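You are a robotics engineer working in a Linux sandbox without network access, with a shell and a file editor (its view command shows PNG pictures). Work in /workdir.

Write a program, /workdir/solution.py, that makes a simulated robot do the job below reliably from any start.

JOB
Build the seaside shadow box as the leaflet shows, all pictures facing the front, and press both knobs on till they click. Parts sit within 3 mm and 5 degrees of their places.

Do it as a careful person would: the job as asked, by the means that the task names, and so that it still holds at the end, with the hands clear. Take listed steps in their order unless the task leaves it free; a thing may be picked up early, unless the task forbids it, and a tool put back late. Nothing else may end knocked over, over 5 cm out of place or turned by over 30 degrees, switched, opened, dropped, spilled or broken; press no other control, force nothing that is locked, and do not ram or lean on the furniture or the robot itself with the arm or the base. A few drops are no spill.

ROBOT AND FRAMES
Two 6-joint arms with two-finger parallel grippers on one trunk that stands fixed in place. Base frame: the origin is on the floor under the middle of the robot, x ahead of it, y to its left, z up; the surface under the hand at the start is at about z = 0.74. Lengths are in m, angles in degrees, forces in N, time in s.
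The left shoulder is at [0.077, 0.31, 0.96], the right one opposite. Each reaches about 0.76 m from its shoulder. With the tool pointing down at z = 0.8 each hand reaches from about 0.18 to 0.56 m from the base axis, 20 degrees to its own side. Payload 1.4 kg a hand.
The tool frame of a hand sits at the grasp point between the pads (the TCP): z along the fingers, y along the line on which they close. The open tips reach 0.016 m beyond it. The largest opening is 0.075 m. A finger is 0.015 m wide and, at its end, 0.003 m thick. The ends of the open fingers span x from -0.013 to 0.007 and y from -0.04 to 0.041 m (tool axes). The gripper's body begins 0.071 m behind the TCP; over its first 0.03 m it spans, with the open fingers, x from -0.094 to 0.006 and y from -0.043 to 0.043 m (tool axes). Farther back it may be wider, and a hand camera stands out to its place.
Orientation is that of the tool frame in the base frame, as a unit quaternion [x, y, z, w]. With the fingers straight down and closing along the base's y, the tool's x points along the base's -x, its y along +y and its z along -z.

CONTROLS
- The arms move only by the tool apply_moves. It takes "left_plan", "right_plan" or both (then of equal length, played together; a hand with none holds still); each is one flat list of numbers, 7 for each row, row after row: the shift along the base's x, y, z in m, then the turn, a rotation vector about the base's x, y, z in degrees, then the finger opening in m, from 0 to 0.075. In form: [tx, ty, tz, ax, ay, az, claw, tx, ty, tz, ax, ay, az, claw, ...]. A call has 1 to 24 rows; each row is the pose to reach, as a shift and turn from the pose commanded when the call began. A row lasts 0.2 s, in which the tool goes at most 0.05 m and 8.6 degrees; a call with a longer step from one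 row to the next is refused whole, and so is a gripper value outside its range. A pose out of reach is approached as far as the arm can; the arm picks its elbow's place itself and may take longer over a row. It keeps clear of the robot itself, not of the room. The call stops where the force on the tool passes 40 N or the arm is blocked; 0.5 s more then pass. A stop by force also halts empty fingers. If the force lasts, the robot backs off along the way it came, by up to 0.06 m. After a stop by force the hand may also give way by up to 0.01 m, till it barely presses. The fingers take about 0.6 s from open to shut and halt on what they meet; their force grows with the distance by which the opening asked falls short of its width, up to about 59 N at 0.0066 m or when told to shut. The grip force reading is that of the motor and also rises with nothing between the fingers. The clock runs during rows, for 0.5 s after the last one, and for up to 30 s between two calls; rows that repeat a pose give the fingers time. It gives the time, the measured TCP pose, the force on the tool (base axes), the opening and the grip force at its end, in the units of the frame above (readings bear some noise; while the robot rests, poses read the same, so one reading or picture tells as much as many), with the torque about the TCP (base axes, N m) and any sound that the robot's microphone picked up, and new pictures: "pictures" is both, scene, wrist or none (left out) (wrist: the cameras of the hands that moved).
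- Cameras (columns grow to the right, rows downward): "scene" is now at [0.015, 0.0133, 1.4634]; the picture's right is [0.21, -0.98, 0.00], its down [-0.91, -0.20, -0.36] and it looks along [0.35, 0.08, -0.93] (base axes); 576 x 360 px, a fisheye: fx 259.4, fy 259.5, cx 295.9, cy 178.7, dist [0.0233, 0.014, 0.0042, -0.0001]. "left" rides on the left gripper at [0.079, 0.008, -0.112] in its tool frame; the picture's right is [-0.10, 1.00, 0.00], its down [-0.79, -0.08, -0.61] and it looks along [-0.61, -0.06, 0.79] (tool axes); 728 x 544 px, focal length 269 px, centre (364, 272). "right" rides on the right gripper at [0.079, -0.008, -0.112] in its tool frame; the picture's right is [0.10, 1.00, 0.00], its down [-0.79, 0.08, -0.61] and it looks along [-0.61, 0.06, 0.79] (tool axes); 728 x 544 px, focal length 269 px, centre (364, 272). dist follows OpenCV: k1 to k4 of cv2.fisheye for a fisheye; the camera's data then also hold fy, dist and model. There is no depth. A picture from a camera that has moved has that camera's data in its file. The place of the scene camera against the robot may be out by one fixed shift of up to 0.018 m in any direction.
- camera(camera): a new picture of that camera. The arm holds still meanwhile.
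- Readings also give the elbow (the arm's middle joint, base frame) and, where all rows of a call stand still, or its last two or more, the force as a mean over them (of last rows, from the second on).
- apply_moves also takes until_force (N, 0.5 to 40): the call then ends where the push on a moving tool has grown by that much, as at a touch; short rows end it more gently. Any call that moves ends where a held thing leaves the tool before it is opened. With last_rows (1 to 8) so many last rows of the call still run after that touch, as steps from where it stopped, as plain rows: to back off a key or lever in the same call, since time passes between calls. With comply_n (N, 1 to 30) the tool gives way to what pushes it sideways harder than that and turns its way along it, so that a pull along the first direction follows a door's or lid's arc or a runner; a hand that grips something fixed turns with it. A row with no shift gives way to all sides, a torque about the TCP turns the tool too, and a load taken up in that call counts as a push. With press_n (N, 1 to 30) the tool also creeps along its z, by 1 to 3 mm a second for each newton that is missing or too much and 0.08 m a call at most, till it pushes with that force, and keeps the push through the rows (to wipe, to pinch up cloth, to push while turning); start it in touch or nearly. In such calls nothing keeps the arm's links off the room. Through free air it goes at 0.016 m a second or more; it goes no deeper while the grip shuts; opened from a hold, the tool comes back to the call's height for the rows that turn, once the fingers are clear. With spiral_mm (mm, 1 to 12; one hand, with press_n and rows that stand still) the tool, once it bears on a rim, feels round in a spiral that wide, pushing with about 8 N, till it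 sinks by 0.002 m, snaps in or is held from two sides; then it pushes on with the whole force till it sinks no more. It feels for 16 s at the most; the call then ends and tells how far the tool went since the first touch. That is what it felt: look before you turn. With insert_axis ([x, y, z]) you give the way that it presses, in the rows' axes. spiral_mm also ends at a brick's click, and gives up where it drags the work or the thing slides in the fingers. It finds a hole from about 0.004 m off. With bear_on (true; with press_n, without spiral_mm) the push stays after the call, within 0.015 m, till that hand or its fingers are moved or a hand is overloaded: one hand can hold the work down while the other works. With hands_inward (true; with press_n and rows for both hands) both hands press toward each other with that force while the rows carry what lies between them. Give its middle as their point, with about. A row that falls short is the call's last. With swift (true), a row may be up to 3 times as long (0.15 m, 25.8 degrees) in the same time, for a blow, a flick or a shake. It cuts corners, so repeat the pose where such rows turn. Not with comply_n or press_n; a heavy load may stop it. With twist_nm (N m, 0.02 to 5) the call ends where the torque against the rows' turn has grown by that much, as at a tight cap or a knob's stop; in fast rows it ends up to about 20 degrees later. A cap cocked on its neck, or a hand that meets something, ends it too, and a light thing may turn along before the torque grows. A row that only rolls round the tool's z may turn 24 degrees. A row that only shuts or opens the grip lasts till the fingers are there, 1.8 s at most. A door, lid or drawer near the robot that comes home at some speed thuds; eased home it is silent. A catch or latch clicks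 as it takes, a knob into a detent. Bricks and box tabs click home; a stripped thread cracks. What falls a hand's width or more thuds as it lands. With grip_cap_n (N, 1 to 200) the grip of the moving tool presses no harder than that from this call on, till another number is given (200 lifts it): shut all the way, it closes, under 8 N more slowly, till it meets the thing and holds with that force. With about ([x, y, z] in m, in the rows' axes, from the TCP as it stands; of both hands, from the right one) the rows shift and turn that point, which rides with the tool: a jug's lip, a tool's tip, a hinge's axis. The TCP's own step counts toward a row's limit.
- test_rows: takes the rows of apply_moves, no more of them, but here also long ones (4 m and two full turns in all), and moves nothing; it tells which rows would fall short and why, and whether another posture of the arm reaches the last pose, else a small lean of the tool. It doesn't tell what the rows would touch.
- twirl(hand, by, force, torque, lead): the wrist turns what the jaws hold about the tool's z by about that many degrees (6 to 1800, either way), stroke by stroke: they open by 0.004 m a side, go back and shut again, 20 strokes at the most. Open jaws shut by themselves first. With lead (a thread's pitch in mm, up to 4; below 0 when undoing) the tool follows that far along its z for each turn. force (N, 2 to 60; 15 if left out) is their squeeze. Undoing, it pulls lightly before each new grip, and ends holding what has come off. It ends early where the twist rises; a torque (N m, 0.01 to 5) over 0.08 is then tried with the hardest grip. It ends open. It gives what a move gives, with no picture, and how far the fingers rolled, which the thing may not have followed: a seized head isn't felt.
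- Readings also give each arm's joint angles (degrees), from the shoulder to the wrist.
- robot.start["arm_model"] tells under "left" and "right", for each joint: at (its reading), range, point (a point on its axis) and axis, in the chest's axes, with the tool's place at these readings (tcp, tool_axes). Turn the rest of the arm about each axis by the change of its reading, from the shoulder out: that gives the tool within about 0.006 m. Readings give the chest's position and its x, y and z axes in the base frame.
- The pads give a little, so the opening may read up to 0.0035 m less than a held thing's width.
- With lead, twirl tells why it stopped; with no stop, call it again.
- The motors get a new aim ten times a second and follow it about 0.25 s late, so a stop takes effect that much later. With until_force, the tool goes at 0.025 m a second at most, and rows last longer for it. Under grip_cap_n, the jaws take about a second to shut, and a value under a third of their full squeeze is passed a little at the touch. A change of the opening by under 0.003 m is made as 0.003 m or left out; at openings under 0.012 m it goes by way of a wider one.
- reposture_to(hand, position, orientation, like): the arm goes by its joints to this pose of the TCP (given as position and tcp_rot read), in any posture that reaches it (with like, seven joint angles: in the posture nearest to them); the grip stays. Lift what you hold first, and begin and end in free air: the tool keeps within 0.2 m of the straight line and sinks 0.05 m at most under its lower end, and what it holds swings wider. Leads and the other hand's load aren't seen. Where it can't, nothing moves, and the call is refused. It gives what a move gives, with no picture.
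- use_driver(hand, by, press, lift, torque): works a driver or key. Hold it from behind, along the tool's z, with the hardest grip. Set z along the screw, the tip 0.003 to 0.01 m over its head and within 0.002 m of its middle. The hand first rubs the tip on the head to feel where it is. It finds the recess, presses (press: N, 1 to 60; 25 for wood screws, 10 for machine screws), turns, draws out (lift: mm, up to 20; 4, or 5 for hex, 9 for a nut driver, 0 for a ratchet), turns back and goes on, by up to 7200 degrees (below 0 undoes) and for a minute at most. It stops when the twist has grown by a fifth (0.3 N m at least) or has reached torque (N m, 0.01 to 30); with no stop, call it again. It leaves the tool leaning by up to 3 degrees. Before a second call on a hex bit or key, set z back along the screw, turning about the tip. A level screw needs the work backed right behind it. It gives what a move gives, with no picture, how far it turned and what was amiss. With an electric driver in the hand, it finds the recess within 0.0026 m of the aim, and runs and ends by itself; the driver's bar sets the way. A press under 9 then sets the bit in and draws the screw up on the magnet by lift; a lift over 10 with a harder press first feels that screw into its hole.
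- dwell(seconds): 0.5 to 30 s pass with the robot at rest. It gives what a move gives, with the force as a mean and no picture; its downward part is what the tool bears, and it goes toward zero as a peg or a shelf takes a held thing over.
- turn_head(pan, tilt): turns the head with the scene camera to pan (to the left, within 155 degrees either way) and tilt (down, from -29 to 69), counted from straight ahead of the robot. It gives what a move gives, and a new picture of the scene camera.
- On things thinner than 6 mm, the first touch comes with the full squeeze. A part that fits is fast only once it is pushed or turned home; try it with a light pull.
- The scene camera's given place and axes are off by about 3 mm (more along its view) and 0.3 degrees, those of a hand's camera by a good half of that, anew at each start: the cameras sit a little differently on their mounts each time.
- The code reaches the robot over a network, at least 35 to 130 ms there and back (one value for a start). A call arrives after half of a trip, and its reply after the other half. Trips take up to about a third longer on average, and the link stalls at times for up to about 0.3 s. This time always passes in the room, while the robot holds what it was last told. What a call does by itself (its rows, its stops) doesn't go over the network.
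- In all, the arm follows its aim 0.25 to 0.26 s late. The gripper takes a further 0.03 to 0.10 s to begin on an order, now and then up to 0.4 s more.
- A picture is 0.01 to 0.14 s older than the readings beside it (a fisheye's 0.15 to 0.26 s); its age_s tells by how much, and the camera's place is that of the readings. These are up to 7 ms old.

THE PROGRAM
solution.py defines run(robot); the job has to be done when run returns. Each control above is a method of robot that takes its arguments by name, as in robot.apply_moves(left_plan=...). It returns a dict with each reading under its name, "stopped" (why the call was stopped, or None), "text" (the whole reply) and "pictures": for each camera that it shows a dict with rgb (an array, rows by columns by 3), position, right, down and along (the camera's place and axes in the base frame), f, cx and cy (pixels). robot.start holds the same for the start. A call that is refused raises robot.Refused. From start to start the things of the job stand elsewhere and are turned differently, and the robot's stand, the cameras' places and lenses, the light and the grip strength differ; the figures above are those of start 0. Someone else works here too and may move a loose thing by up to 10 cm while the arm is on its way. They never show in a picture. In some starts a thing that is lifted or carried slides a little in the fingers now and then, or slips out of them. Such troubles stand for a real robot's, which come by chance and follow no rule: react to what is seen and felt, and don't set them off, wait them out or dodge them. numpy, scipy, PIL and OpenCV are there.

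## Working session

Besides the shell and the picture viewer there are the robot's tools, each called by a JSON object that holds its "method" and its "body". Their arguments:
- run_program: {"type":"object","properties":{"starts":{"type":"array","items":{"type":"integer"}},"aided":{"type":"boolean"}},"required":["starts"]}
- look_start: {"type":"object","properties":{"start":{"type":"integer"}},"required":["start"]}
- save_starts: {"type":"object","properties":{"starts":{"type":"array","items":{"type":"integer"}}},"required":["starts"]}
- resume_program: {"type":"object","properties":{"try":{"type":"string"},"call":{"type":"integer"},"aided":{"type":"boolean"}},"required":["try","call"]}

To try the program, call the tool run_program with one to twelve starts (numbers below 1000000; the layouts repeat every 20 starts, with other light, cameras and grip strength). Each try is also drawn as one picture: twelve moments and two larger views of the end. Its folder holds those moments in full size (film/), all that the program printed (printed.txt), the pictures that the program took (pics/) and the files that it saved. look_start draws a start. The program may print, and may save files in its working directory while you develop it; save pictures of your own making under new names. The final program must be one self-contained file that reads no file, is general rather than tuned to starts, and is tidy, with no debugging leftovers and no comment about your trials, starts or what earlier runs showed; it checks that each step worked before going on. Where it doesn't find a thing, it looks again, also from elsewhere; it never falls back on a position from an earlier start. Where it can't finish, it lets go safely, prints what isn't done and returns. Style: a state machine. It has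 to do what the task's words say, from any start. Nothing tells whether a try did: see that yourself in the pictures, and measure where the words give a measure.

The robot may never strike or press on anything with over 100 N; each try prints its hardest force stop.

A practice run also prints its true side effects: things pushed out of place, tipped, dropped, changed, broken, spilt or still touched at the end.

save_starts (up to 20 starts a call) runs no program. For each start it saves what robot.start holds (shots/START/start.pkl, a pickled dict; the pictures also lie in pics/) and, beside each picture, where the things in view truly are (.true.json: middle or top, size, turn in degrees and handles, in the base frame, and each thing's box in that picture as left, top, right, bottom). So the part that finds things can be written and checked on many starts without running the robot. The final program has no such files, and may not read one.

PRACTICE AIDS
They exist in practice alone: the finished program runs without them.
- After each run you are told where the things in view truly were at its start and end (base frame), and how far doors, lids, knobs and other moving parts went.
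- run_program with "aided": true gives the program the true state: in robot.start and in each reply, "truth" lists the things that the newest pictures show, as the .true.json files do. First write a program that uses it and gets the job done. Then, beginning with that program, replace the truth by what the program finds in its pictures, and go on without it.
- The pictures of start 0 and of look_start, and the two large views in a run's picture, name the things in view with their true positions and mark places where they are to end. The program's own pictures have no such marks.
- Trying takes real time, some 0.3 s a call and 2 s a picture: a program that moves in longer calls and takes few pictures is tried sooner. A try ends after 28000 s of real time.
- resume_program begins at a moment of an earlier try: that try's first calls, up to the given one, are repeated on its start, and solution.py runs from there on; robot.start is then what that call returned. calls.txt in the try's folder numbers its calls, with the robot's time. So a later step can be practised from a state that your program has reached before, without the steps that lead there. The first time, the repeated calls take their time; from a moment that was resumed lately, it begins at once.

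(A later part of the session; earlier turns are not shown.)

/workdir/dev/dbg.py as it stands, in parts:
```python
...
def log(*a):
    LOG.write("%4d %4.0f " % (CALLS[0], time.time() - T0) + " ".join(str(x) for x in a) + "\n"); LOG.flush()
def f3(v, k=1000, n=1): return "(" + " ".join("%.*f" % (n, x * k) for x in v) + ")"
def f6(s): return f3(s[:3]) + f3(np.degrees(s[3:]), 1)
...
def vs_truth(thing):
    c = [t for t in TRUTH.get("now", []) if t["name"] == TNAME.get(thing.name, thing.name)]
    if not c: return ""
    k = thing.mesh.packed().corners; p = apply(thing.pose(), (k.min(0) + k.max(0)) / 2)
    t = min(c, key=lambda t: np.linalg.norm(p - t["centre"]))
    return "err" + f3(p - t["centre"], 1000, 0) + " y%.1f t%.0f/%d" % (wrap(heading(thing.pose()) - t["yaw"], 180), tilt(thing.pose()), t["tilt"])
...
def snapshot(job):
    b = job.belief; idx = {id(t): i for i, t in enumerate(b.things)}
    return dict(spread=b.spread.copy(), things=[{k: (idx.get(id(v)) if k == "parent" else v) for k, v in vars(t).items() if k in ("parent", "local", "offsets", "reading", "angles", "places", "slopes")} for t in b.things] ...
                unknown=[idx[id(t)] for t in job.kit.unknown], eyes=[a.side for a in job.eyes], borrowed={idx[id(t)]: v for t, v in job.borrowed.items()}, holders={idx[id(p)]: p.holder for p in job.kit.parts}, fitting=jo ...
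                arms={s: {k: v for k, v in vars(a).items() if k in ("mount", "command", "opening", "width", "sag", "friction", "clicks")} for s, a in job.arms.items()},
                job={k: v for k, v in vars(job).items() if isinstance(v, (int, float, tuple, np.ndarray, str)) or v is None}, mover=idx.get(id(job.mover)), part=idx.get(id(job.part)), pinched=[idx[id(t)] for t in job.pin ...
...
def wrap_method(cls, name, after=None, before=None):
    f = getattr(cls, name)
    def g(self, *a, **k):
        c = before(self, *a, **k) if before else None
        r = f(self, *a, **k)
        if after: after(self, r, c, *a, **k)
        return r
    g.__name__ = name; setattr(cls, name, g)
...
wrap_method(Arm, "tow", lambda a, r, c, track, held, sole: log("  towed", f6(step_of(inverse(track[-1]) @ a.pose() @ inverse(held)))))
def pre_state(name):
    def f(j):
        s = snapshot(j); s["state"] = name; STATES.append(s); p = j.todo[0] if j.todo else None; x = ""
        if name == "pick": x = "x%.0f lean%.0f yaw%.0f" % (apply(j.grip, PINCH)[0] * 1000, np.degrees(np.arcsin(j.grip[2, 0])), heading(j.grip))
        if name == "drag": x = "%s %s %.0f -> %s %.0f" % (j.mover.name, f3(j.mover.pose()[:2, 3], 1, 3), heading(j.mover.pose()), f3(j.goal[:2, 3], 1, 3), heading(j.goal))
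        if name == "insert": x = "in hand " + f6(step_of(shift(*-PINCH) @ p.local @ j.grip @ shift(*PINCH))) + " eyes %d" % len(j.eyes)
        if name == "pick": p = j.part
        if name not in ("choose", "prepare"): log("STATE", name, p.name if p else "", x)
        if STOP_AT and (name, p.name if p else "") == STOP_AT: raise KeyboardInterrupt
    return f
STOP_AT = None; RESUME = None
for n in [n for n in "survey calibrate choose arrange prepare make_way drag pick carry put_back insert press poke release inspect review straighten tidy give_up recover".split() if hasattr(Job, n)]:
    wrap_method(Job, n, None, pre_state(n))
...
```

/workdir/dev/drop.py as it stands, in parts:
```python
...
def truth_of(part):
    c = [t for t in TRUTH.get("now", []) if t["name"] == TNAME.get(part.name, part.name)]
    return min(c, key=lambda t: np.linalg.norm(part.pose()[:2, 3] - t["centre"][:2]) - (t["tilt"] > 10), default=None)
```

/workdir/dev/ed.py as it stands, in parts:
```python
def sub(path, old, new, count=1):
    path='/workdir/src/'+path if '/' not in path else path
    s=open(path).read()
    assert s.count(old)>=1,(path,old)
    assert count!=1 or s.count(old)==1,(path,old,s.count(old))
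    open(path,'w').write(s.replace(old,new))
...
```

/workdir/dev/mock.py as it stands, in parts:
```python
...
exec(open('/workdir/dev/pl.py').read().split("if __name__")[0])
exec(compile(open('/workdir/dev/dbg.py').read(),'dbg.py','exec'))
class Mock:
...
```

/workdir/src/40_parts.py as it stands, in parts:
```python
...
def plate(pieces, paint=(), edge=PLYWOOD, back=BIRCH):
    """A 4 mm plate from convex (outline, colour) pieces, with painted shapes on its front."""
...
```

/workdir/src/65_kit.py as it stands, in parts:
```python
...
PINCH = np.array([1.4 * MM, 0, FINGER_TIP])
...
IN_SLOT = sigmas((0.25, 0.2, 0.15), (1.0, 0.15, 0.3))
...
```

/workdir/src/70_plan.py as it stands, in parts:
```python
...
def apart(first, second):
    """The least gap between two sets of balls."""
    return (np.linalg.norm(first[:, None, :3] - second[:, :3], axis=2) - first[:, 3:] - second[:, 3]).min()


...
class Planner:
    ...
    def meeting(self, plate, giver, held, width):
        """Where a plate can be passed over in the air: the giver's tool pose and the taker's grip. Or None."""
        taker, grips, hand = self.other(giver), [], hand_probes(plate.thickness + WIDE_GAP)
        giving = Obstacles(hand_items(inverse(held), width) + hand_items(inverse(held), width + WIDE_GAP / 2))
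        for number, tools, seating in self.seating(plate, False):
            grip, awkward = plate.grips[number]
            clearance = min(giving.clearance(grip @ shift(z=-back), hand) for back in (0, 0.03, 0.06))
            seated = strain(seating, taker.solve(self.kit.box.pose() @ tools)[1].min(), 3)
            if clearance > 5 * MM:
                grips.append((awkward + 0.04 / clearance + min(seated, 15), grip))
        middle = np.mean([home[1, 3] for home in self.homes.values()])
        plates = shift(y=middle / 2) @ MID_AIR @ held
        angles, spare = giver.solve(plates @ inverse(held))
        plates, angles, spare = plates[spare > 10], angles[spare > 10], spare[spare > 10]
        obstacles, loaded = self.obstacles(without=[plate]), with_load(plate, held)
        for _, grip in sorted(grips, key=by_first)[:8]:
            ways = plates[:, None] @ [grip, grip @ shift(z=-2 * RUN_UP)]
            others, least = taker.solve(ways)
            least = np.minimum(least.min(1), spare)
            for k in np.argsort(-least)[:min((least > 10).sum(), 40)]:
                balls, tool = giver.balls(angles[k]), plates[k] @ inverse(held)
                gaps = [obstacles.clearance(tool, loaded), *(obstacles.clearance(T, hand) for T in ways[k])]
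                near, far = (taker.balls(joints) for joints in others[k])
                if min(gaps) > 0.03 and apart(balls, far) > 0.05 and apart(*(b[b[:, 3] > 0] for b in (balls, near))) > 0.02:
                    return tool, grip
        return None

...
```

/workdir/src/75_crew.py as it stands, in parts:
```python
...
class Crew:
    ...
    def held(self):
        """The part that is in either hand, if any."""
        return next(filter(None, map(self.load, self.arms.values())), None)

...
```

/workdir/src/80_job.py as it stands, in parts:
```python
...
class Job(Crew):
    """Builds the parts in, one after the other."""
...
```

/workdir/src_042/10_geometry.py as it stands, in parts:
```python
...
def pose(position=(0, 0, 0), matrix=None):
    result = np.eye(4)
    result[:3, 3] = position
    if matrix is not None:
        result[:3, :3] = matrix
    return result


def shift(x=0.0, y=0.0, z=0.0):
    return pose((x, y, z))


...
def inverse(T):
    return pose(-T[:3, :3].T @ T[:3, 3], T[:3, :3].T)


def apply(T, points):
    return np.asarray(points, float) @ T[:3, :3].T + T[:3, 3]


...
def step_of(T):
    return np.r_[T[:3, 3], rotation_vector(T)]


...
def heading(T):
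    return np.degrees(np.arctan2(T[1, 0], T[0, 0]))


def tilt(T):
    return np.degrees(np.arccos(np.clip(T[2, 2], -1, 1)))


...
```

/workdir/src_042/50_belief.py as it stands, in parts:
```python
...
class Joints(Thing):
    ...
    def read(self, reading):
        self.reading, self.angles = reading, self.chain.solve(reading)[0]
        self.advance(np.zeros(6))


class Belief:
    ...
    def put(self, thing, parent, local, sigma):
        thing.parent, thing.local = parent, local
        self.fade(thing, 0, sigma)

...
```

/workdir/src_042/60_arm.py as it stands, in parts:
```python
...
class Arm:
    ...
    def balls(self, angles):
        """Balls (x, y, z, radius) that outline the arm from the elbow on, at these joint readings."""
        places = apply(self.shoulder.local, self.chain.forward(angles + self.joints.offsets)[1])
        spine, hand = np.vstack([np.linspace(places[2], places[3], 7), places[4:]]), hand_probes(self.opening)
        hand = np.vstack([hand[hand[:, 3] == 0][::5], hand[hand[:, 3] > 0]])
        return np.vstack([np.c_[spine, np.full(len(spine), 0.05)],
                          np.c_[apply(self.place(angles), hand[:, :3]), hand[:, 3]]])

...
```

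```bash
cd /workdir && cat src/55_view.py src/50_belief.py; cat dev/fs.py dev/mkres.py dev/pl.py dev/sm.sh
```

```text
# ---------------------------------------------------------------------------
# Seeing: fitting the belief to one picture, and searching it for a thing
# ---------------------------------------------------------------------------
class Match:
    """How well a thing's edges lay on a picture: the number of points, and the share that agreed."""

    def __init__(self, agreement=()):
        self.agreement, self.count = agreement, len(agreement)
        self.share = float(np.mean(agreement)) if self.count else 0.0
        self.seen = self.count >= 10 and self.share >= 0.4
        self.clear = self.seen and self.share >= 0.55
        self.missing = self.count >= 20 and not self.seen


def pooled(matches):
    return Match(np.concatenate([match.agreement for match in matches]))


def overall(matches):
    """The share of all the matched things' points that agreed."""
    return pooled(matches.values()).share


def witnessed(matches, thing):
    """A thing's Match. If it lies in deep shadow, the things that ride on it may tell better that it is there."""
    together = pooled([match for other, match in matches.items() if other.rides_on(thing)])
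    return together if together.share > matches[thing].share and matches[thing].share > 0.15 else matches[thing]


class View:
    """One picture, the camera that took it, and a function that lists the items that may hide parts of it."""

    def __init__(self, belief, picture, camera, screens=list):
        self.belief, self.picture, self.camera, self.screens, self.fields = belief, picture, camera, screens, {}
        self.explained, self.ground = [], None

    def corners(self, thing):
        """Some of the thing's corners that lie in the picture, in the camera's frame."""
        lens, corners = self.picture.lens, thing.mesh.packed().corners
        points = apply(inverse(self.camera.pose()) @ thing.pose(), corners[::1 + len(corners) // 60])
        pixels = lens.project(points)
        return points[(points[:, 2] > 0.03) & (pixels >= 0).all(1) & (pixels < (lens.width, lens.height)).all(1)]

    def doubt(self, thing):
        """How many pixels the thing may be off in the picture (one standard deviation)."""
        points, moves = self.corners(thing), self.belief.slopes_from(self.camera, thing)
        if not len(points):
            return 0.0
        spread = moves @ self.belief.spread @ moves.T
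        rows = [pixel_slopes(points, axis, self.picture.lens.f) for axis in np.eye(2)]
        return np.sqrt(max(((slopes @ spread) * slopes).sum(1).mean() for slopes in rows))

    def field(self, shrink):
        """The directions of the picture's edges, damped where they are explained, and the nearness of the screens."""
        if shrink not in self.fields:
            lens, real = self.picture.level(shrink)
            screening = cv2.dilate(render(self.screens(), self.camera.pose(), lens, 1)[2], disc_kernel(2))
            drawn = direction_field(features(render(self.explained, self.camera.pose(), lens, 1)[0]))
            damping = 1 - 0.85 * cv2.dilate(np.linalg.norm(drawn, axis=2), disc_kernel(1))
            self.fields[shrink] = np.dstack([direction_field(real) * damping[..., None], screening])
        return self.fields[shrink]

    def slide(self, things, move, reach, shrink):
        """Draws the things, after a move, and slides the drawing over the picture by up to reach pixels.

        Gives the best score, the shift in pixels, and the middle of the things' edges in the
        camera's frame; or None if they are not in view.
        """
        lens, camera = self.picture.level(shrink)[0], self.camera.pose()
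        items = [(thing.mesh, move @ thing.pose()) for thing in things]
        window = window_round(items, camera, lens, 3)
        if window is None:
            return None
        crop = lens.cropped(*window)
        colour, owner, nearness = render(items, camera, crop, ground=self.ground)
        own = (owner >= 0).astype(np.uint8)
        template = direction_field(features(colour)) * cv2.dilate(own, disc_kernel(1))[..., None]
        weight = (template ** 2).sum(2)
        v, u = np.nonzero((weight > 0.3) & (own > 0))
        if len(u) < 8:
            return None
        r, (x0, y0, x1, y1) = int(np.ceil(reach / shrink)), window
        area = np.pad(self.field(shrink), ((r, r), (r, r), (0, 0)))[y0:y1 + 2 * r, x0:x1 + 2 * r]
        area *= area[..., 6:] < BEHIND * nearness[v, u].mean()
        scores = sum(cv2.matchTemplate(area[..., k:k + 3].copy(), template[..., k:k + 3].copy(), cv2.TM_CCORR)
                     for k in (0, 3))
        _, best, _, place = cv2.minMaxLoc(scores / weight.sum())
        middle = crop.rays([[u.mean(), v.mean()]])[0] / nearness[v, u].mean()
        return best, (np.array(place) - r) * float(shrink), middle

    def span(self, thing, place):
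        """The thing's size in the picture, in pixels, if it were at a pose."""
        return thing.mesh.size() * self.picture.lens.f / gap(place, self.camera.pose())[0]

    def rough_step(self, things, axis):
        """A first step that lays the things roughly on the picture, by a turn about an axis and a shift."""
        lens, camera, place = self.picture.lens, self.camera.pose(), things[0].pose()
        moves = self.belief.slopes_from(self.camera, things[0])
        turning = axis @ camera[:3, :3] @ moves[3:]
        count = int(np.degrees(np.sqrt(turning @ self.belief.spread @ turning)))
        reach, shrink = min(3 * self.doubt(things[0]), 90), 2 if self.span(things[0], place) > 180 else 1
        best, step = -np.inf, np.zeros(len(turning))
        for angle in np.radians(2.5) * np.arange(-count, count + 1):
            spin = pose(place[:3, 3], rotation(axis * angle)) @ shift(*-place[:3, 3])
            found = self.slide(things, spin, reach, shrink)
            if found and found[0] > best:
                best, pixels, middle = found
                before = apply(inverse(spin @ camera) @ camera, middle)
                rows = np.vstack([pixel_slopes(before, np.eye(2), lens.f) @ moves, turning])
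                surprise = np.r_[(lens.project(middle) - lens.project(before))[0] + pixels, angle]
                step = self.belief.gain(rows, (0.7, 0.7, np.radians(0.7))) @ surprise
        return step

    def study(self, things, others=(), doubt=None, axis=None):
        """Fits the belief to the things' edges, the first thing being the main one. Gives each thing's Match.

        doubt is how many pixels that thing may be off, and axis the one about which it may be turned the most.
        """
        belief, matches = self.belief, {thing: Match() for thing in things}
        things = [thing for thing in things if len(self.corners(thing))]
        if not things:
            return matches
        before, prior = belief.state(), np.linalg.inv(belief.spread)
        step, information = np.zeros(len(prior)), 0
        if doubt is None:
            doubt = self.doubt(things[0])
            if doubt > 3.5:
                step = self.rough_step(things, self.camera.pose()[:3, 2] if axis is None else axis)
        levels = [(2, 4), (1, 3), (1, 2)]
        if self.span(things[0], things[0].pose()) < 120:
            levels = [(1, 4), (1, 3), (1, 2)]
        elif doubt > 2.5:
            levels = [(4, 4), (2, 4), (2, 3), (1, 3), (1, 2)]
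        for shrink, reach in levels:
            belief.restore(before)
            belief.advance(step)
            camera = self.camera.pose()
            edges = Edges(self.picture, camera, [thing.item() for thing in things],
                          [thing.item() for thing in others], self.screens(), shrink, reach)
            if not edges.count:
                continue
            maps = np.array([belief.slopes_from(self.camera, thing) for thing in things])
            blurs = [self.blur(thing) for thing in things]
            result = edges.solve(maps, blurs, prior, step, [True] * len(things))
            if (shrink, reach) == levels[-1]:
                matches.update({thing: Match(result[2][edges.item == k]) for k, thing in enumerate(things)})
                result = edges.solve(maps, blurs, prior, step, [matches[thing].seen for thing in things])
                information = result[1]
            step = result[0]
        belief.restore(before)
        if any(match.seen for match in matches.values()):
            belief.advance(step)
            belief.spread = np.linalg.inv(prior + information)
        return matches

    def blur(self, thing):
        """The spread of a thing's pose that one picture leaves, for faults of the lens and of the model.

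        The size of a small thing's outline tells little of its distance.
        """
        place = inverse(self.camera.pose()) @ thing.pose()
        root = adjoint(place) * sigmas(0.1 + 0.25 * np.linalg.norm(place[:3, 3]) / self.picture.lens.f / MM, 0.08)
        away = np.r_[place[:3, 3] * (6 * MM / thing.mesh.size()) ** 2, 0, 0, 0]
        return root @ root.T + np.outer(away, away)

    def on_level(self, pixels, z):
        """Where the rays through the pixels meet a height."""
        camera = self.camera.pose()
        rays = self.picture.lens.rays(pixels) @ camera[:3, :3].T
        return camera[:3, 3] + rays * ((z - camera[2, 3]) / np.minimum(rays[:, 2], -0.05))[:, None]

    def slid(self, things, guess, distance, shrink):
        """The best match of the things when the first is slid over its level from a guess: score and pose."""
        camera, lens = self.camera.pose(), self.picture.lens
        reach = min(distance * lens.f / gap(guess, camera)[0], 120)
        found = self.slide(things, guess @ inverse(things[0].pose()), reach, shrink)
        if not found:
            return -1.0, guess
        middle = apply(camera, found[2])
        return found[0], shift(*self.on_level(lens.project(found[2]) + found[1], middle[2])[0] - middle) @ guess

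    def search(self, things, guesses, distance, sigma, others=(), keep=4):
        """Seeks the first thing, with those riding on it, within a distance of the guessed poses.

        If it is found the belief takes it in. Gives its Match.
        """
        belief, thing = self.belief, things[0]
        span = self.span(thing, guesses[0]) if guesses else 0
        shrink = 4 if span > 200 else 2 if span > 50 else 1
        ranked = sorted((self.slid(things, guess, distance, shrink) for guess in guesses), key=lambda pair: -pair[0])
        ranked = sorted((self.slid(things, guess, 0.02, max(shrink // 2, 1)) for _, guess in ranked[:3 * keep]),
                        key=lambda pair: -pair[0])
        before, tried = belief.state(), []
        best = 0, Match(), before
        for _, guess in ranked:
            if len(tried) < keep and not any(within(guess, other, 0.01, 8) for other in tried):
                tried.append(guess)
                belief.restore(before)
                belief.put(thing, None, guess, sigma)
                matches = self.study(things, others, doubt=3 if shrink > 2 else 0)
                if witnessed(matches, thing).seen and overall(matches) > best[0]:
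                    best = overall(matches), witnessed(matches, thing), belief.state()
        belief.restore(best[2])
        return best[1]

    def red_spots(self, z, diameter):
        """The places, on a level, of red patches of about that size."""
        rgb = cv2.GaussianBlur(self.picture.rgb, (0, 0), 0.7).astype(np.float32)
        red = (rgb[..., 0] > 1.75 * rgb[..., 1] + 8) & (rgb[..., 0] > 1.6 * rgb[..., 2] + 8)
        count, _, stats, middles = cv2.connectedComponentsWithStats(red.astype(np.uint8))
        if count < 2:
            return []
        places, camera = self.on_level(middles[1:], z), self.camera.pose()
        across = diameter * self.picture.lens.f / ((places - camera[:3, 3]) @ camera[:3, 2])
        fill = stats[1:, cv2.CC_STAT_AREA] / across ** 2
        return list(places[(fill > 0.2) & (fill < 2.6)])


# ---------------------------------------------------------------------------
# The belief: where everything is, and how surely (one Kalman filter)
# ---------------------------------------------------------------------------
def sigmas(mm, degrees):
    """Standard deviations of a step, from shifts in mm and turns in degrees (one for all, or one per axis)."""
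    return np.r_[np.broadcast_to(mm, 3) * MM, np.radians(np.broadcast_to(degrees, 3))]


def flat(mm, degrees):
    """Standard deviations for a thing that stands on a level surface."""
    return sigmas((mm, mm, 0.1), (0.03, 0.03, degrees))


class Thing:
    """Anything with a pose against a parent (None for the base frame)."""

    def __init__(self, name, mesh, parent, local):
        self.name, self.mesh, self.parent, self.local = name, mesh, parent, local
        self.slopes, self.span = np.eye(6), None

    def pose(self):
        return self.local if self.parent is None else self.parent.pose() @ self.local

    def item(self):
        return self.mesh, self.pose()

    def advance(self, step):
        self.local = self.local @ nudge(step)

    def rides_on(self, other):
        return self is other or (self.parent is not None and self.parent.rides_on(other))


class Joints(Thing):
    """The tool's pose as the motors read it, corrected by an offset for each joint."""

    def __init__(self, chain, shoulder):
        super().__init__("joints", None, shoulder, np.eye(4))
        self.chain, self.offsets = chain, np.zeros(6)
        self.reading, self.angles, self.places = chain.tool, chain.rest, None

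    def advance(self, step):
        self.offsets = self.offsets + np.degrees(step)
        self.local, self.places, self.slopes = self.chain.forward(self.angles + self.offsets)

    def read(self, reading):
        self.reading, self.angles = reading, self.chain.solve(reading)[0]
        self.advance(np.zeros(6))


class Belief:
    """The things, and the joint covariance of a small step of each against its parent."""

    def __init__(self):
        self.things, self.spread = [], np.zeros((0, 0))

    def add(self, thing, sigma):
        size = len(self.spread)
        thing.span, self.spread = slice(size, size + 6), np.pad(self.spread, (0, 6))
        self.things.append(thing)
        self.loosen(thing, sigma)
        return thing

    def loosen(self, thing, sigma, about=np.eye(4)):
        """The thing may have moved by so much, about a frame given in its own."""
        root = adjoint(about) * sigma
        self.spread[thing.span, thing.span] += root @ root.T

    def fade(self, thing, share, sigma):
        """Keeps only a share of what is known of the thing's step."""
        self.spread[thing.span] *= share
        self.spread[:, thing.span] *= share
        self.loosen(thing, sigma * np.sqrt(1 - share ** 2))

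    def put(self, thing, parent, local, sigma):
        thing.parent, thing.local = parent, local
        self.fade(thing, 0, sigma)

    def slopes(self, thing):
        """The thing's step, in its own frame, for a unit of each unknown."""
        result, back, link = np.zeros((6, len(self.spread))), inverse(thing.pose()), thing
        while link is not None:
            result[:, link.span] = adjoint(back @ link.pose()) @ link.slopes
            link = link.parent
        return result

    def slopes_from(self, viewer, thing):
        """The thing's step against a viewer, in the viewer's frame."""
        return adjoint(inverse(viewer.pose()) @ thing.pose()) @ self.slopes(thing) - self.slopes(viewer)

    def attach(self, thing, parent):
        """From now on the thing rides on another parent."""
        before, place = self.slopes(thing), thing.pose()
        thing.parent, thing.local = parent, place if parent is None else inverse(parent.pose()) @ place
        change = np.eye(len(self.spread))
        change[thing.span] += before - self.slopes(thing)
        self.spread = change @ self.spread @ change.T

    @contextlib.contextmanager
    def riding(self, things, carrier):
        """For a while, some loose things ride on a carrier."""
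        for thing in things:
            self.attach(thing, carrier)
        try:
            yield
        finally:
            for thing in things:
                self.attach(thing, None)

    def gain(self, rows, noise):
        return self.spread @ rows.T @ np.linalg.inv(rows @ self.spread @ rows.T + np.diag(np.square(noise)))

    def tell(self, rows, surprise, noise):
        """Takes in a measurement: rows times the unknowns are surprise, give or take noise."""
        gain = self.gain(rows, noise)
        self.advance(gain @ surprise)
        self.spread = self.spread - gain @ rows @ self.spread

    def steer(self, thing, local, about, axes, sigma):
        """The thing is now at a new pose against its parent, as far as some axes of a frame in it go."""
        rows = np.zeros((6, len(self.spread)))
        rows[:, thing.span] = adjoint(inverse(about))
        self.tell(rows[axes], step_of(inverse(thing.local @ about) @ local @ about)[axes], sigma[axes])

    def advance(self, step):
        for thing in self.things:
            thing.advance(step[thing.span])

    def state(self):
        return self.spread.copy(), [dict(vars(thing)) for thing in self.things]

    def restore(self, state):
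        self.spread = state[0].copy()
        for thing, values in zip(self.things, state[1]):
            vars(thing).update(values)


exec(open('/workdir/dev/lk.py').read().split("if __name__")[0])
import re, time, multiprocessing as mp
def cases(batch):
    out=[]
    for d in sorted(glob.glob('runs/%s_start*'%batch)):
        t=None
        for l in open(d+'/log.txt'):
            if ' FELL ' in l: t=eval(l[l.index('{'):]) if '{' in l else None
            m=re.search(r'SHOT (.*) (\d+)$',l)
            if m: out.append((d.split('/')[1],m[1],int(m[2]),t))
    return out
def tile(v,p,T,text):
    k=1.0;o=overlay(v.picture,v.camera.pose(),[(p.mesh,T)],1) if T is not None else v.picture.rgb
    return o,text
def centre(p):
    k=p.mesh.packed().corners;return apply(p.pose(),(k.min(0)+k.max(0))/2)
def one(c):
    run,name,n,t=c;job,S=open_run(run);v,main=get_view(job,S,n)
    for f,a in main: getattr(job,f)(v,*a)
    p=next(x for x in job.kit.parts if x.name==name)
    st=[x for x in S['looks'][n]['truth'] if x['name']==t['name']]
    t0=time.time();drop=p.pose();p.dropped=drop
    m=job.kit.rummage(v,p)
    e=min((centre(p)-x['centre'] for x in st),key=np.linalg.norm) if st else np.ones(3);tt=min(st,key=lambda x:np.linalg.norm(centre(p)-x['centre'])) if st else t
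    line='%s %-16s #%d drop off %3.0f  %3d:%.2f merit %.2f err %s tilt %.0f/%d yaw %.0f %.0fs'%(run[-3:],name,n,1000*np.hypot(*(drop[:2,3]-tt['centre'][:2])),m.count,m.share,getattr(m,'merit',0),f3(e,1000,0),tilt(p.pose()),tt['tilt'],wrap(heading(p.pose())-tt['yaw']),time.time()-t0)
    px=v.picture.lens.project(apply(inverse(v.camera.pose()),t['centre']))[0].astype(int)
    o=overlay(v.picture,v.camera.pose(),[p.item()],1) if m.seen else v.picture.rgb
    im=np.pad(o,((200,200),(200,200),(0,0)))[px[1]+200-85:px[1]+200+85,px[0]+200-95:px[0]+200+95].copy()
    cv2.putText(im,'%s %s#%s t%d'%(run[-3:],name[:7],n,tt['tilt']),(2,12),0,0.42,(255,255,0),1)
    return line,im,m.seen and np.linalg.norm(e[:2])<0.008 and abs(tilt(p.pose())-tt['tilt'])<20
if __name__=='__main__':
    cs=cases(sys.argv[1]);cv2.setNumThreads(1)
    if len(sys.argv)>2: cs=[c for c in cs if '%s#%d'%(c[0][-3:],c[2]) in sys.argv[2].split(',')]
    with mp.Pool(os.cpu_count()) as P: R=P.map(one,cs,1)
    for l,_,ok in R: print('  ' if ok else 'XX',l)
    print(sum(r[2] for r in R),len(R))
    tiles=[r[1] for r in R];tiles+=[np.zeros_like(tiles[0])]*(-len(tiles)%8)
    Image.fromarray(np.vstack([np.hstack(tiles[i:i+8]) for i in range(0,len(tiles),8)])).save('v/a.png')
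"""usage: mkres.py RUN CALL [STATE] : writes /tmp/res.py that resumes from the state logged at that call"""
import sys,pickle,glob,base64,json
d=glob.glob(f'/workdir/runs/*{sys.argv[1]}')[-1];S=pickle.load(open(d+'/snaps.pkl','rb'))
s=[s for s in S['states'] if s['call']==int(sys.argv[2])];print([x['state'] for x in s]);s=s[-1]
if len(sys.argv)>3: s['state']=sys.argv[3]
s['start']=dict(S['start'],pictures={c:json.load(open(f'{d}/pics/000_{c}.json')) for c in('left','right')})
open('/tmp/res.py','w').write('RESUME = %r\n'%base64.b64encode(pickle.dumps(s)).decode())
exec(open('/workdir/dev/load.py').read())
class R: pass
def fuzz(kit,seed):
    u=np.random.default_rng(seed).uniform;L,Q=kit.boards.values()
    while True:
        m=np.array([u(.32,.50),u(-.15,.07)]);d=np.array([u(-.015,.048),u(.54,.66)])
        L.local=shift(*(m+d/2),.74)@turn('z',u(-97,-84));Q.local=shift(*(m-d/2),.74)@turn('z',u(-96,-81))
        kit.box.local=shift(m[0]+u(-.03,.105),m[1]+u(-.04,.04),.74)@turn('z',u(-180,180))
        if Floor([L.item(),Q.item()],0).clearance(kit.box,kit.box.local)>.008:break
    while True:
        kit.lid.local=Q.local@at(u(-118,-15),u(-140,-45),16,u(-180,180))
        for k in kit.knobs:k.local=Q.local@at(u(84,125),u(-108,98),7)
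        o=Obstacles([p.item() for p in kit.parts[9:11]])
        if gap(*[k.local for k in kit.knobs])[0]>.04 and o.clearance(kit.lid.local,kit.lid.skin)>.012 and min(Obstacles([kit.lid.item()]+[p.item() for p in kit.parts[9:11]]).clearance(k.local,k.skin) for k in kit.knobs)>.012 and Obstacles([kit.box.item()]).clearance(kit.lid.local,kit.lid.skin)>.01:break
def setup(s):
    seed,s=s,s%20
    rb=R();rb.start=shot(s);belief=Belief();arms={k:Arm(rb,belief,k) for k in('left','right')};kit=Kit(belief)
    T={}
    for t in truth(s):T.setdefault(t['name'],[]).append(t)
    def lp(t,z=0.74): return shift(t['centre'][0],t['centre'][1],z)@turn('z',t['yaw'])
    kit.box.local=lp(T['shadow box frame'][0])
    kit.boards['left'].local=lp(T['big wheel cutout'][0])@at(-15,-10);kit.boards['right'].local=lp(T['sky panel'][0])@at(30,-115)
    kit.lid.local=lp(T['top frame'][0],T['top frame'][0]['centre'][2]-0.014)
    for k,t in zip(kit.knobs,T['corner knob']):k.local=lp(t,0.747)
    if seed>=1000:fuzz(kit,seed)
    b=kit.box.local;mid=(kit.boards['left'].local+kit.boards['right'].local)/2
    kit.leaflet.local=shift(max(mid[0,3]+0.18,b[0,3]+0.11),mid[1,3],0.74)@turn('z',-90)
    kit.unknown=[]
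    pl=Planner(kit,arms);pl.homes={b:b.pose() for b in kit.boards.values()}
    for a,sg in zip(arms.values(),(1,-1)):
        a.joints.offsets=np.array(eval(os.environ.get('OFF','[0]*6')),float)+(seed>=1000)*np.random.default_rng(seed+sg).normal(0,1,6)*[.4,.3,.3,2.8,1.8,2.5];g=shift(.38,.31*a.outward,.8)@DOWN;a.joints.read(g);a.shoulder.local=shift(*g[:3,3]-a.joints.local[:3,3])
        g=shift(0.186,0.48*sg,0.99)@turn('z',55*sg)@DOWN;a.joints.read(g)
    return kit,arms,pl
def fmt(T): return '(%.2f,%.2f,%.0f)'%(T[0,3],T[1,3],heading(T))
def drag(pl,thing,goal):
    for k in range(4):
        tr=pl.track(thing,goal);h=pl.haul(thing,tr)
        if not h: print(' NOHAUL',end='');return
        print(' [%s %s t%.0f n%d room%.0f]'%(thing.name[:3],h[0].side[0],h[2]*1000,h[3],pl.floor(thing).clearance(thing,tr).min()*1000),end='')
        thing.local=tr[h[3]-1]
        if h[3]==len(tr):break
    print('->'+fmt(thing.local),end='')
if __name__=='__main__':
  LOOK=len(sys.argv)>2
  for s in map(int,sys.argv[1].split(',')):
    t0=time.time();kit,arms,pl=setup(s);print('==',s,fmt(kit.box.local),end=' ')
    stand=np.eye(4);shifts=0
    for i,part in enumerate(kit.parts):
        for it in range(7):
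            g=None
            if shifts<5 and not within(kit.box.pose(),stand,0.015,8):
                stand=kit.box.pose();t1=time.time();goal=pl.box_goal(kit.parts[i:],3+2*shifts+len(kit.with_riders(kit.box)));print(' ARR%.0fs'%(time.time()-t1),end='')
                if goal is not None: shifts+=1;drag(pl,kit.box,goal)
                continue
            if np.isinf(pl.pick_costs(part,6.5).min()):
                g=pl.board_goal(part.board,kit.parts[i:])
                if g is not None:
                    print(' pull%.0f'%(gap(g,part.board.local)[0]*1000),end='')
                    for p in (kit.lid,*kit.knobs):
                        if part.side=='right':kit.belief.attach(p,part.board)
                    drag(pl,part.board,g);continue
                print(' NOPULL',end='')
            g=pl.grip_for(part)
            if g:break
            goal=pl.box_goal(kit.parts[i:])
            if goal is None: print(' NOGOAL',part.name,end='');break
            drag(pl,kit.box,goal)
        if isinstance(g,tuple):
            G=g[0];c=pl.seat_option(part,inverse(G))
            tool=kit.box.pose()@c[1]@G;print(' %s(%.0f,%.0f,s%.0f,o%.0f/%.0f)'%(part.name[:3],apply(G,PINCH)[0]*1000,np.degrees(np.arcsin(G[2,0])),arms[part.side].solve([tool,shift(z=c[2])@tool])[1].min(),(pl.opening(part,part.pose()@G,g[1])-part.thickness)*1000,(pl.opening(part,tool,g[1])-part.thickness)*1000),end='')
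            if part.thickness<0.005 and LOOK:
                a=arms[part.side];o=[x for x in arms.values() if x is not a][0];keep=a.joints.reading;part.parent,part.local=a.tool,inverse(G);a.width,a.opening=0.003,0
                seated=kit.box.pose()@c[1]@G;hv=max([z for z in np.arange(c[2],0.1325-c[1][2,3],0.005) if a.solve(shift(z=z)@seated)[1]>4],default=c[2])
                a.joints.read(shift(z=hv)@seated);t1=time.time();L=pl.lookouts(o,a,part,seated)
                if L:
                    moved=gap(L[0],o.pose())[0]>1e-4;o.joints.read(L[0]);v=o.camera.pose()[:3,3]-apply(part.pose(),(0,0,part.height/2));d=np.linalg.norm(v)
                    print('{%s f%.2f d%.2f n%d}'%('M' if moved else '',-v@part.pose()[:3,1]/d,d,len(L)),end='')
                else: print('{NOLOOK}',end='')
                a.joints.read(keep);a.width=a.opening=0.022
        else: print(' FAIL',part.name,end='')
        part.parent,part.local=kit.box,part.seat
    print(' %.0fs'%(time.time()-t0))
#!/bin/bash
# summary of runs: sm.sh 018
for d in runs/$1_start*; do echo "== $d"; grep -E "STATE insert|STATE drag|lowered|TROUBLE|TEXT|Traceback" $d/log.txt | awk '{ if ($3=="STATE" && $4=="insert") printf "; %s%s:", $5, ($6=="in"?"":substr($6,1,1)); else if ($3=="STATE") printf " [drag]"; else if ($3=="lowered") printf " %s", substr($NF,2); else if ($3=="TROUBLE") printf " !T@%s", $1; else if ($3=="TEXT") printf " %s", (index($0,"snap")?"snap":"txt@" $1); else printf " CRASH"}'; echo; tail -1 $d/log.txt; done
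```

```bash
cd /workdir && python3 - <<'EOF'
exec(open('/workdir/dev/ed.py').read())
sub('src/70_plan.py','''                if min(gaps) > 0.03 and apart(balls, far) > 0.05 and apart(*(b[b[:, 3] > 0] for b in (balls, near))) > 0.02:
''','''                bodies = apart(balls[balls[:, 3] > 0], near[near[:, 3] > 0])
                if min(gaps) > 0.03 and apart(balls, far) > 0.05 and bodies > 0.02:
''')
EOF
cat dev/ed.py; python3 - <<'EOF'
import re
s=open('/workdir/dev/dbg.py').read()
s=s.replace('"survey calibrate choose arrange prepare make_way drag pick carry','"survey calibrate choose arrange prepare make_way drag pick rummage retrieve hand_over carry')
s=s.replace('("parent", "local", "offsets", "reading", "angles", "places", "slopes")','("parent", "local", "offsets", "reading", "angles", "places", "slopes", "side", "clasp")')
s=s.replace('''def pre_state(name):''','''def pose_of(p): return "%s at %s yaw%.0f tilt%.0f %s" % (p.name, f3(apply(p.pose(), p.middle), 1, 3), heading(p.pose()), tilt(p.pose()), vs_truth(p))
def pre_rum(k, view, plate, dropped): SNAPS[-1]["steps"].append(("rummage", plate.name, dropped)); return time.time()
wrap_method(Kit, "rummage", lambda k, r, c, v, p, d: log("    rummage", r, getattr(p, "merits", ""), pose_of(p), "%.0fs" % (time.time() - c)), pre_rum)
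def post_salv(pl, r, c, p): log("    salvage", r and (r[0].side, f3(apply(r[1], PINCH), 1000, 0), "z" + f3(r[1][:3, 2], 1, 2), "clasp", r[2], "open %.3f" % r[3]), "%.0fs" % (time.time() - c))
wrap_method(Planner, "salvage", post_salv, lambda *a: time.time())
wrap_method(Planner, "meeting", lambda pl, r, c, p, *a: log("    meeting", r and (f3(r[0][:3, 3], 1, 3), "z" + f3(r[0][:3, 2], 1, 2), "grip", f3(apply(r[1], PINCH), 1000, 0), "z" + f3(r[1][:3, 2], 1, 2)), "%.0fs" % (time.time() - c)), lambda *a: time.time())
def post_face(j, r, c, g, t): log("    face_off", f6(step_of(inverse(c) @ inverse(t.pose()) @ j.held().pose())), pose_of(j.held()))
wrap_method(Crew, "face_off", post_face, lambda j, g, t: inverse(t.pose()) @ j.held().pose())
def pre_state(name):''')
open('/workdir/dev/dbg.py','w').write(s)
s=open('/workdir/dev/drop.py').read()
s+='''
_give_up = Job.give_up
def _give_up2(job):
    part = job.todo[0]
    log("GIVEUP", part.name, truth_of(part))
    if part not in DROPPED or part is job.kit.pane: return _give_up(job)
    _give_up(job); job.todo.remove(part); job.states = job.troubles = 0
    if part in job.kit.unknown: job.kit.unknown.remove(part)
    job.belief.put(part, job.kit.leaflet, shift(z=-0.5), IN_SLOT)
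    return job.choose
Job.give_up = _give_up2
_tick = Job.tick_off
def _tick2(job, place):
    if job.fitting.part in DROPPED: log("RECOVERED", job.fitting.part.name, vs_truth(job.fitting.part))
    if job.fitting.part is job.kit.pane: raise KeyboardInterrupt
    return _tick(job, place)
Job.tick_off = _tick2
_rummage = Job.rummage
def _rummage2(job):
    log("FELL", job.todo[0].name, truth_of(job.todo[0]))
    return _rummage(job)
Job.rummage = _rummage2
'''
open('/workdir/dev/drop.py','w').write(s)
EOF
./build.sh dev/dbg.py dev/drop.py; awk 'length>120 {print FILENAME": "FNR}' src/*.py
```

```text
def sub(path, old, new, count=1):
    path='/workdir/src/'+path if '/' not in path else path
    s=open(path).read()
    assert s.count(old)>=1,(path,old)
    assert count!=1 or s.count(old)==1,(path,old,s.count(old))
    open(path,'w').write(s.replace(old,new))
def between(path, a, b, new):
    path='/workdir/src/'+path if '/' not in path else path
    s=open(path).read();assert s.count(a)==1,(a,s.count(a));i=s.index(a);j=s.index(b,i) if b else len(s)
    open(path,'w').write(s[:i]+new+s[j:])
3180 solution.py
```

{"method": "run_program", "body": {"starts": [220,221,222], "aided": true}}

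```text
start 220: the program ran to its end; ended at 3226 s after 1046 calls; force stops 0; side effects: none; picture: runs/044_start220/film.png
truly, at the start (base frame, m): shadow box frame middle [0.357, -0.117, 0.8], turned 119.0 degrees; surf cutout middle [0.278, 0.306, 0.76], turned -92.0 degrees; beach hut cutout middle [0.274, 0.159, 0.77], turned -92.0 degrees; boat cutout middle [0.329, 0.157, 0.778], turned -92.0 degrees; wave cutout middle [0.333, 0.304, 0.765], turned -92.0 degrees; pier cutout middle [0.394, 0.315, 0.778], turned -92.0 degrees; lighthouse cutout middle [0.389, 0.145, 0.791], turned -92.0 degrees; big wheel cutout middle [0.391, 0.225, 0.791], turned -92.0 degrees; striped side panel middle [0.468, 0.304, 0.792], turned -92.0 degrees; striped side panel middle [0.465, 0.172, 0.792], turned -92.0 degrees; sky panel middle [0.501, -0.369, 0.792], turned -91.0 degrees; clear pane middle [0.446, -0.368, 0.792], turned -91.0 degrees; top frame middle [0.303, -0.344, 0.77], turned 141.0 degrees; corner knob middle [0.301, -0.481, 0.756], turned 65.0 degrees; corner knob middle [0.463, -0.497, 0.756], turned 167.0 degrees; cutout board middle [0.382, 0.241, 0.75], turned -92.0 degrees
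truly, at the end (base frame, m): shadow box frame middle [0.33, -0.063, 0.8], turned 38.0 degrees; surf cutout middle [0.352, -0.092, 0.766], turned 38.0 degrees; beach hut cutout middle [0.313, -0.1, 0.776], turned 38.0 degrees; boat cutout middle [0.37, -0.053, 0.784], turned 38.0 degrees; wave cutout middle [0.33, -0.062, 0.771], turned 38.0 degrees; pier cutout middle [0.507, 0.436, 0.742], turned 132.0 degrees; lighthouse cutout middle [0.355, -0.018, 0.797], turned 38.0 degrees; big wheel cutout middle [0.31, -0.032, 0.797], turned 38.0 degrees; striped side panel middle [0.487, 0.304, 0.797], turned -92.0 degrees; striped side panel middle [0.41, 0.176, 0.756], turned -91.0 degrees; sky panel middle [0.498, -0.251, 0.755], turned -82.0 degrees; clear pane middle [0.406, -0.141, 0.75], turned 19.0 degrees; top frame middle [0.303, -0.344, 0.77], turned 141.0 degrees; corner knob middle [0.301, -0.481, 0.756], turned 65.0 degrees; corner knob middle [0.463, -0.497, 0.756], turned 167.0 degrees; panel board middle [0.385, -0.396, 0.75], turned -91.0 degrees
Trouble: injected drop.
Trouble: injected drop.
Trouble: injected drop.
Trouble: injected drop.
Trouble: the dropped wave is not in sight.
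Trouble: injected drop.
Trouble: the dropped pier is not in sight.
Trouble: the dropped pier is not in sight.
Trouble: the dropped pier is not in sight.
Trouble: the dropped pier is not in sight.
Trouble: the dropped pier is not in sight.
Not done: pier, lighthouse, big wheel, left side panel, right side panel, sky, pane, top frame, front knob, back knob.
Trouble: injected drop.
Trouble: the lighthouse is not in sight.
Trouble: injected drop.
Trouble: the fingers closed to 0.0 mm on the pier.
Trouble: the fingers closed to 0.0 mm on the pier.
Trouble: the fingers closed to 0.0 mm on the pier.
Trouble: the fingers closed to 0.0 mm on the pier.
Trouble: the fingers closed to 0.0 mm on the pier.
Trouble: injected drop.
Not done: left side panel, right side panel, sky, pane, top frame, front knob, back knob.
Trouble: injected drop.
Trouble: the fallen right side panel cannot be gripped.
Trouble: the fallen right side panel cannot be gripped.
Trouble: the fallen right side panel cannot be gripped.
Trouble: the fallen right side panel cannot be gripped.
Trouble: the fallen right side panel cannot be gripped.
Not done: right side panel, sky, pane, top frame, front knob, back knob.
Trouble: injected drop.
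Trouble: the fallen sky cannot be gripped.
Trouble: the fallen sky cannot be gripped.
Trouble: the fallen sky cannot be gripped.
Trouble: the fallen sky cannot be gripped.
Trouble: the fallen sky cannot be gripped.
Not done: sky, pane, top frame, front knob, back knob.
Trouble: injected drop.
Trouble: the fallen pane cannot be gripped.
Trouble: the fallen pane cannot be gripped.
Trouble: the fallen pane cannot be gripped.
Trouble: the fallen pane cannot be gripped.
Trouble: the fallen pane cannot be gripped.
Not done: pane, top frame, front knob, back knob.
left: 4 real 2683 s

start 221: the program ran to its end; ended at 4320 s after 1201 calls; force stops 0; side effects: sb wheel is still touched; picture: runs/044_start221/film.png
truly, at the start (base frame, m): shadow box frame middle [0.527, -0.14, 0.8], turned -23.0 degrees; surf cutout middle [0.389, 0.238, 0.76], turned -92.0 degrees; beach hut cutout middle [0.384, 0.091, 0.77], turned -92.0 degrees; boat cutout middle [0.439, 0.09, 0.778], turned -92.0 degrees; wave cutout middle [0.444, 0.237, 0.765], turned -92.0 degrees; pier cutout middle [0.504, 0.248, 0.778], turned -92.0 degrees; lighthouse cutout middle [0.499, 0.078, 0.791], turned -92.0 degrees; big wheel cutout middle [0.502, 0.158, 0.791], turned -92.0 degrees; striped side panel middle [0.579, 0.236, 0.792], turned -92.0 degrees; striped side panel middle [0.575, 0.104, 0.792], turned -92.0 degrees; sky panel middle [0.594, -0.396, 0.792], turned -83.0 degrees; clear pane middle [0.539, -0.402, 0.792], turned -83.0 degrees; top frame middle [0.409, -0.392, 0.769], turned -29.0 degrees; corner knob middle [0.411, -0.553, 0.756], turned -83.0 degrees; corner knob middle [0.459, -0.538, 0.756], turned 110.0 degrees; panel board middle [0.483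, -0.439, 0.75], turned -83.0 degrees
truly, at the end (base frame, m): shadow box frame middle [0.408, -0.074, 0.8], turned 6.0 degrees; surf cutout middle [0.412, -0.109, 0.766], turned 6.0 degrees; beach hut cutout middle [0.374, -0.095, 0.776], turned 6.0 degrees; boat cutout middle [0.417, 0.015, 0.742], turned -74.0 degrees; wave cutout middle [0.407, -0.074, 0.772], turned 6.0 degrees; pier cutout middle [0.374, -0.059, 0.784], turned 6.0 degrees; lighthouse cutout middle [0.339, 0.02, 0.742], turned 63.0 degrees; striped side panel middle [0.551, 0.218, 0.762], turned -88.0 degrees; striped side panel middle [0.465, 0.122, 0.758], turned -91.0 degrees; sky panel middle [0.54, -0.07, 0.772], turned -5.0 degrees; clear pane middle [0.477, -0.181, 0.753], turned -21.0 degrees; top frame middle [0.408, -0.392, 0.769], turned -29.0 degrees; corner knob middle [0.411, -0.553, 0.756], turned -83.0 degrees; corner knob middle [0.459, -0.538, 0.756], turned 110.0 degrees; panel board middle [0.483, -0.439, 0.75], turned -83.0 degrees
opped boat is not in sight.
Trouble: the dropped boat is not in sight.
Trouble: the dropped boat is not in sight.
Trouble: the dropped boat is not in sight.
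Trouble: the dropped boat is not in sight.
Not done: boat, wave, pier, lighthouse, big wheel, left side panel, right side panel, sky, pane, top frame, front knob, back knob.
Trouble: injected drop.
Trouble: injected drop.
Trouble: injected drop.
Trouble: the fallen lighthouse cannot be gripped.
Trouble: the fallen lighthouse cannot be gripped.
Trouble: the fallen lighthouse cannot be gripped.
Trouble: the fallen lighthouse cannot be gripped.
Trouble: the fallen lighthouse cannot be gripped.
Not done: lighthouse, big wheel, left side panel, right side panel, sky, pane, top frame, front knob, back knob.
Trouble: injected drop.
Trouble: the dropped big wheel is not in sight.
Trouble: the dropped big wheel is not in sight.
Trouble: the dropped big wheel is not in sight.
Trouble: the dropped big wheel is not in sight.
Trouble: the dropped big wheel is not in sight.
Not done: big wheel, left side panel, right side panel, sky, pane, top frame, front knob, back knob.
Trouble: injected drop.
Trouble: the fallen left side panel cannot be gripped.
Trouble: the fallen left side panel cannot be gripped.
Trouble: the fallen left side panel cannot be gripped.
Trouble: the fallen left side panel cannot be gripped.
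Trouble: the fallen left side panel cannot be gripped.
Not done: left side panel, right side panel, sky, pane, top frame, front knob, back knob.
Trouble: injected drop.
Trouble: the fallen right side panel cannot be gripped.
Trouble: the fallen right side panel cannot be gripped.
Trouble: the fallen right side panel cannot be gripped.
Trouble: the fallen right side panel cannot be gripped.
Trouble: the fallen right side panel cannot be gripped.
Not done: right side panel, sky, pane, top frame, front knob, back knob.
Trouble: injected drop.
Trouble: the dropped sky is not in sight.
Trouble: the dropped sky is not in sight.
Trouble: the dropped sky is not in sight.
Trouble: the dropped sky is not in sight.
Trouble: the dropped sky is not in sight.
Not done: sky, pane, top frame, front knob, back knob.
Trouble: injected drop.
Trouble: the fallen pane cannot be gripped.
Trouble: the fallen pane cannot be gripped.
Trouble: the fallen pane cannot be gripped.
Trouble: the fallen pane cannot be gripped.
Trouble: the fallen pane cannot be gripped.
Not done: pane, top frame, front knob, back knob.
left: 4 real 3944 s

start 222: the program ran to its end; ended at 3011 s after 896 calls; force stops 0; side effects: none; picture: runs/044_start222/film.png
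truly, at the start (base frame, m): shadow box frame middle [0.378, -0.082, 0.8], turned -69.0 degrees; surf cutout middle [0.231, 0.247, 0.76], turned -88.0 degrees; beach hut cutout middle [0.236, 0.1, 0.77], turned -88.0 degrees; boat cutout middle [0.291, 0.102, 0.778], turned -88.0 degrees; wave cutout middle [0.286, 0.249, 0.765], turned -88.0 degrees; pier cutout middle [0.346, 0.264, 0.778], turned -88.0 degrees; lighthouse cutout middle [0.351, 0.094, 0.791], turned -88.0 degrees; big wheel cutout middle [0.349, 0.174, 0.791], turned -88.0 degrees; striped side panel middle [0.421, 0.257, 0.792], turned -88.0 degrees; striped side panel middle [0.425, 0.125, 0.792], turned -88.0 degrees; sky panel middle [0.456, -0.392, 0.792], turned -92.0 degrees; clear pane middle [0.401, -0.39, 0.792], turned -92.0 degrees; top frame middle [0.294, -0.301, 0.761], turned -179.0 degrees; corner knob middle [0.309, -0.524, 0.756], turned -21.0 degrees; corner knob middle [0.417, -0.527, 0.756], turned -94.0 degrees; cutout board middle [0.338, 0.188, 0.75], turned -88.0 degrees
truly, at the end (base frame, m): shadow box frame middle [0.316, -0.077, 0.8], turned 15.0 degrees; surf cutout middle [0.325, -0.112, 0.766], turned 14.0 degrees; beach hut cutout middle [0.286, -0.102, 0.776], turned 14.0 degrees; boat cutout middle [0.249, 0.02, 0.759], turned 144.0 degrees; wave cutout middle [0.316, -0.076, 0.771], turned 14.0 degrees; pier cutout middle [0.281, -0.066, 0.784], turned 14.0 degrees; lighthouse cutout middle [0.357, -0.044, 0.797], turned 14.0 degrees; big wheel cutout middle [0.311, -0.04, 0.797], turned 15.0 degrees; striped side panel middle [0.364, 0.26, 0.756], turned -90.0 degrees; striped side panel middle [0.365, 0.097, 0.757], turned -80.0 degrees; sky panel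 middle [0.451, -0.343, 0.761], turned -92.0 degrees; clear pane middle [0.42, -0.361, 0.765], turned -91.0 degrees; top frame middle [0.29, -0.3, 0.761], turned 179.0 degrees; corner knob middle [0.309, -0.524, 0.756], turned -21.0 degrees; corner knob middle [0.417, -0.527, 0.756], turned -94.0 degrees; panel board middle [0.34, -0.417, 0.75], turned -92.0 degrees
Trouble: injected drop.
Trouble: the surf is not in sight.
Trouble: the surf is not in sight.
Trouble: injected drop.
Trouble: injected drop.
Trouble: the dropped boat is not in sight.
Trouble: the dropped boat is not in sight.
Trouble: the dropped boat is not in sight.
Trouble: the dropped boat is not in sight.
Trouble: the dropped boat is not in sight.
Not done: boat, wave, pier, lighthouse, big wheel, left side panel, right side panel, sky, pane, top frame, front knob, back knob.
Trouble: injected drop.
Trouble: injected drop.
Trouble: injected drop.
Trouble: the fingers have come down on something by the lighthouse.
Trouble: injected drop.
Trouble: injected drop.
Trouble: the fallen left side panel cannot be gripped.
Trouble: the fallen left side panel cannot be gripped.
Trouble: the fallen left side panel cannot be gripped.
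Trouble: the fallen left side panel cannot be gripped.
Trouble: the fallen left side panel cannot be gripped.
Not done: left side panel, right side panel, sky, pane, top frame, front knob, back knob.
Trouble: injected drop.
Trouble: the fallen right side panel cannot be gripped.
Trouble: the fallen right side panel cannot be gripped.
Trouble: the fallen right side panel cannot be gripped.
Trouble: the fallen right side panel cannot be gripped.
Trouble: the fallen right side panel cannot be gripped.
Not done: right side panel, sky, pane, top frame, front knob, back knob.
Trouble: injected drop.
Trouble: the dropped sky is not in sight.
Trouble: the dropped sky is not in sight.
Trouble: the dropped sky is not in sight.
Trouble: the fallen sky cannot be gripped.
Trouble: the fallen sky cannot be gripped.
Not done: sky, pane, top frame, front knob, back knob.
Trouble: injected drop.
Trouble: the fallen pane cannot be gripped.
Trouble: the fallen pane cannot be gripped.
Trouble: the fallen pane cannot be gripped.
Trouble: the fallen pane cannot be gripped.
Trouble: the fallen pane cannot be gripped.
Not done: pane, top frame, front knob, back knob.
left: 4 real 2612 s
```

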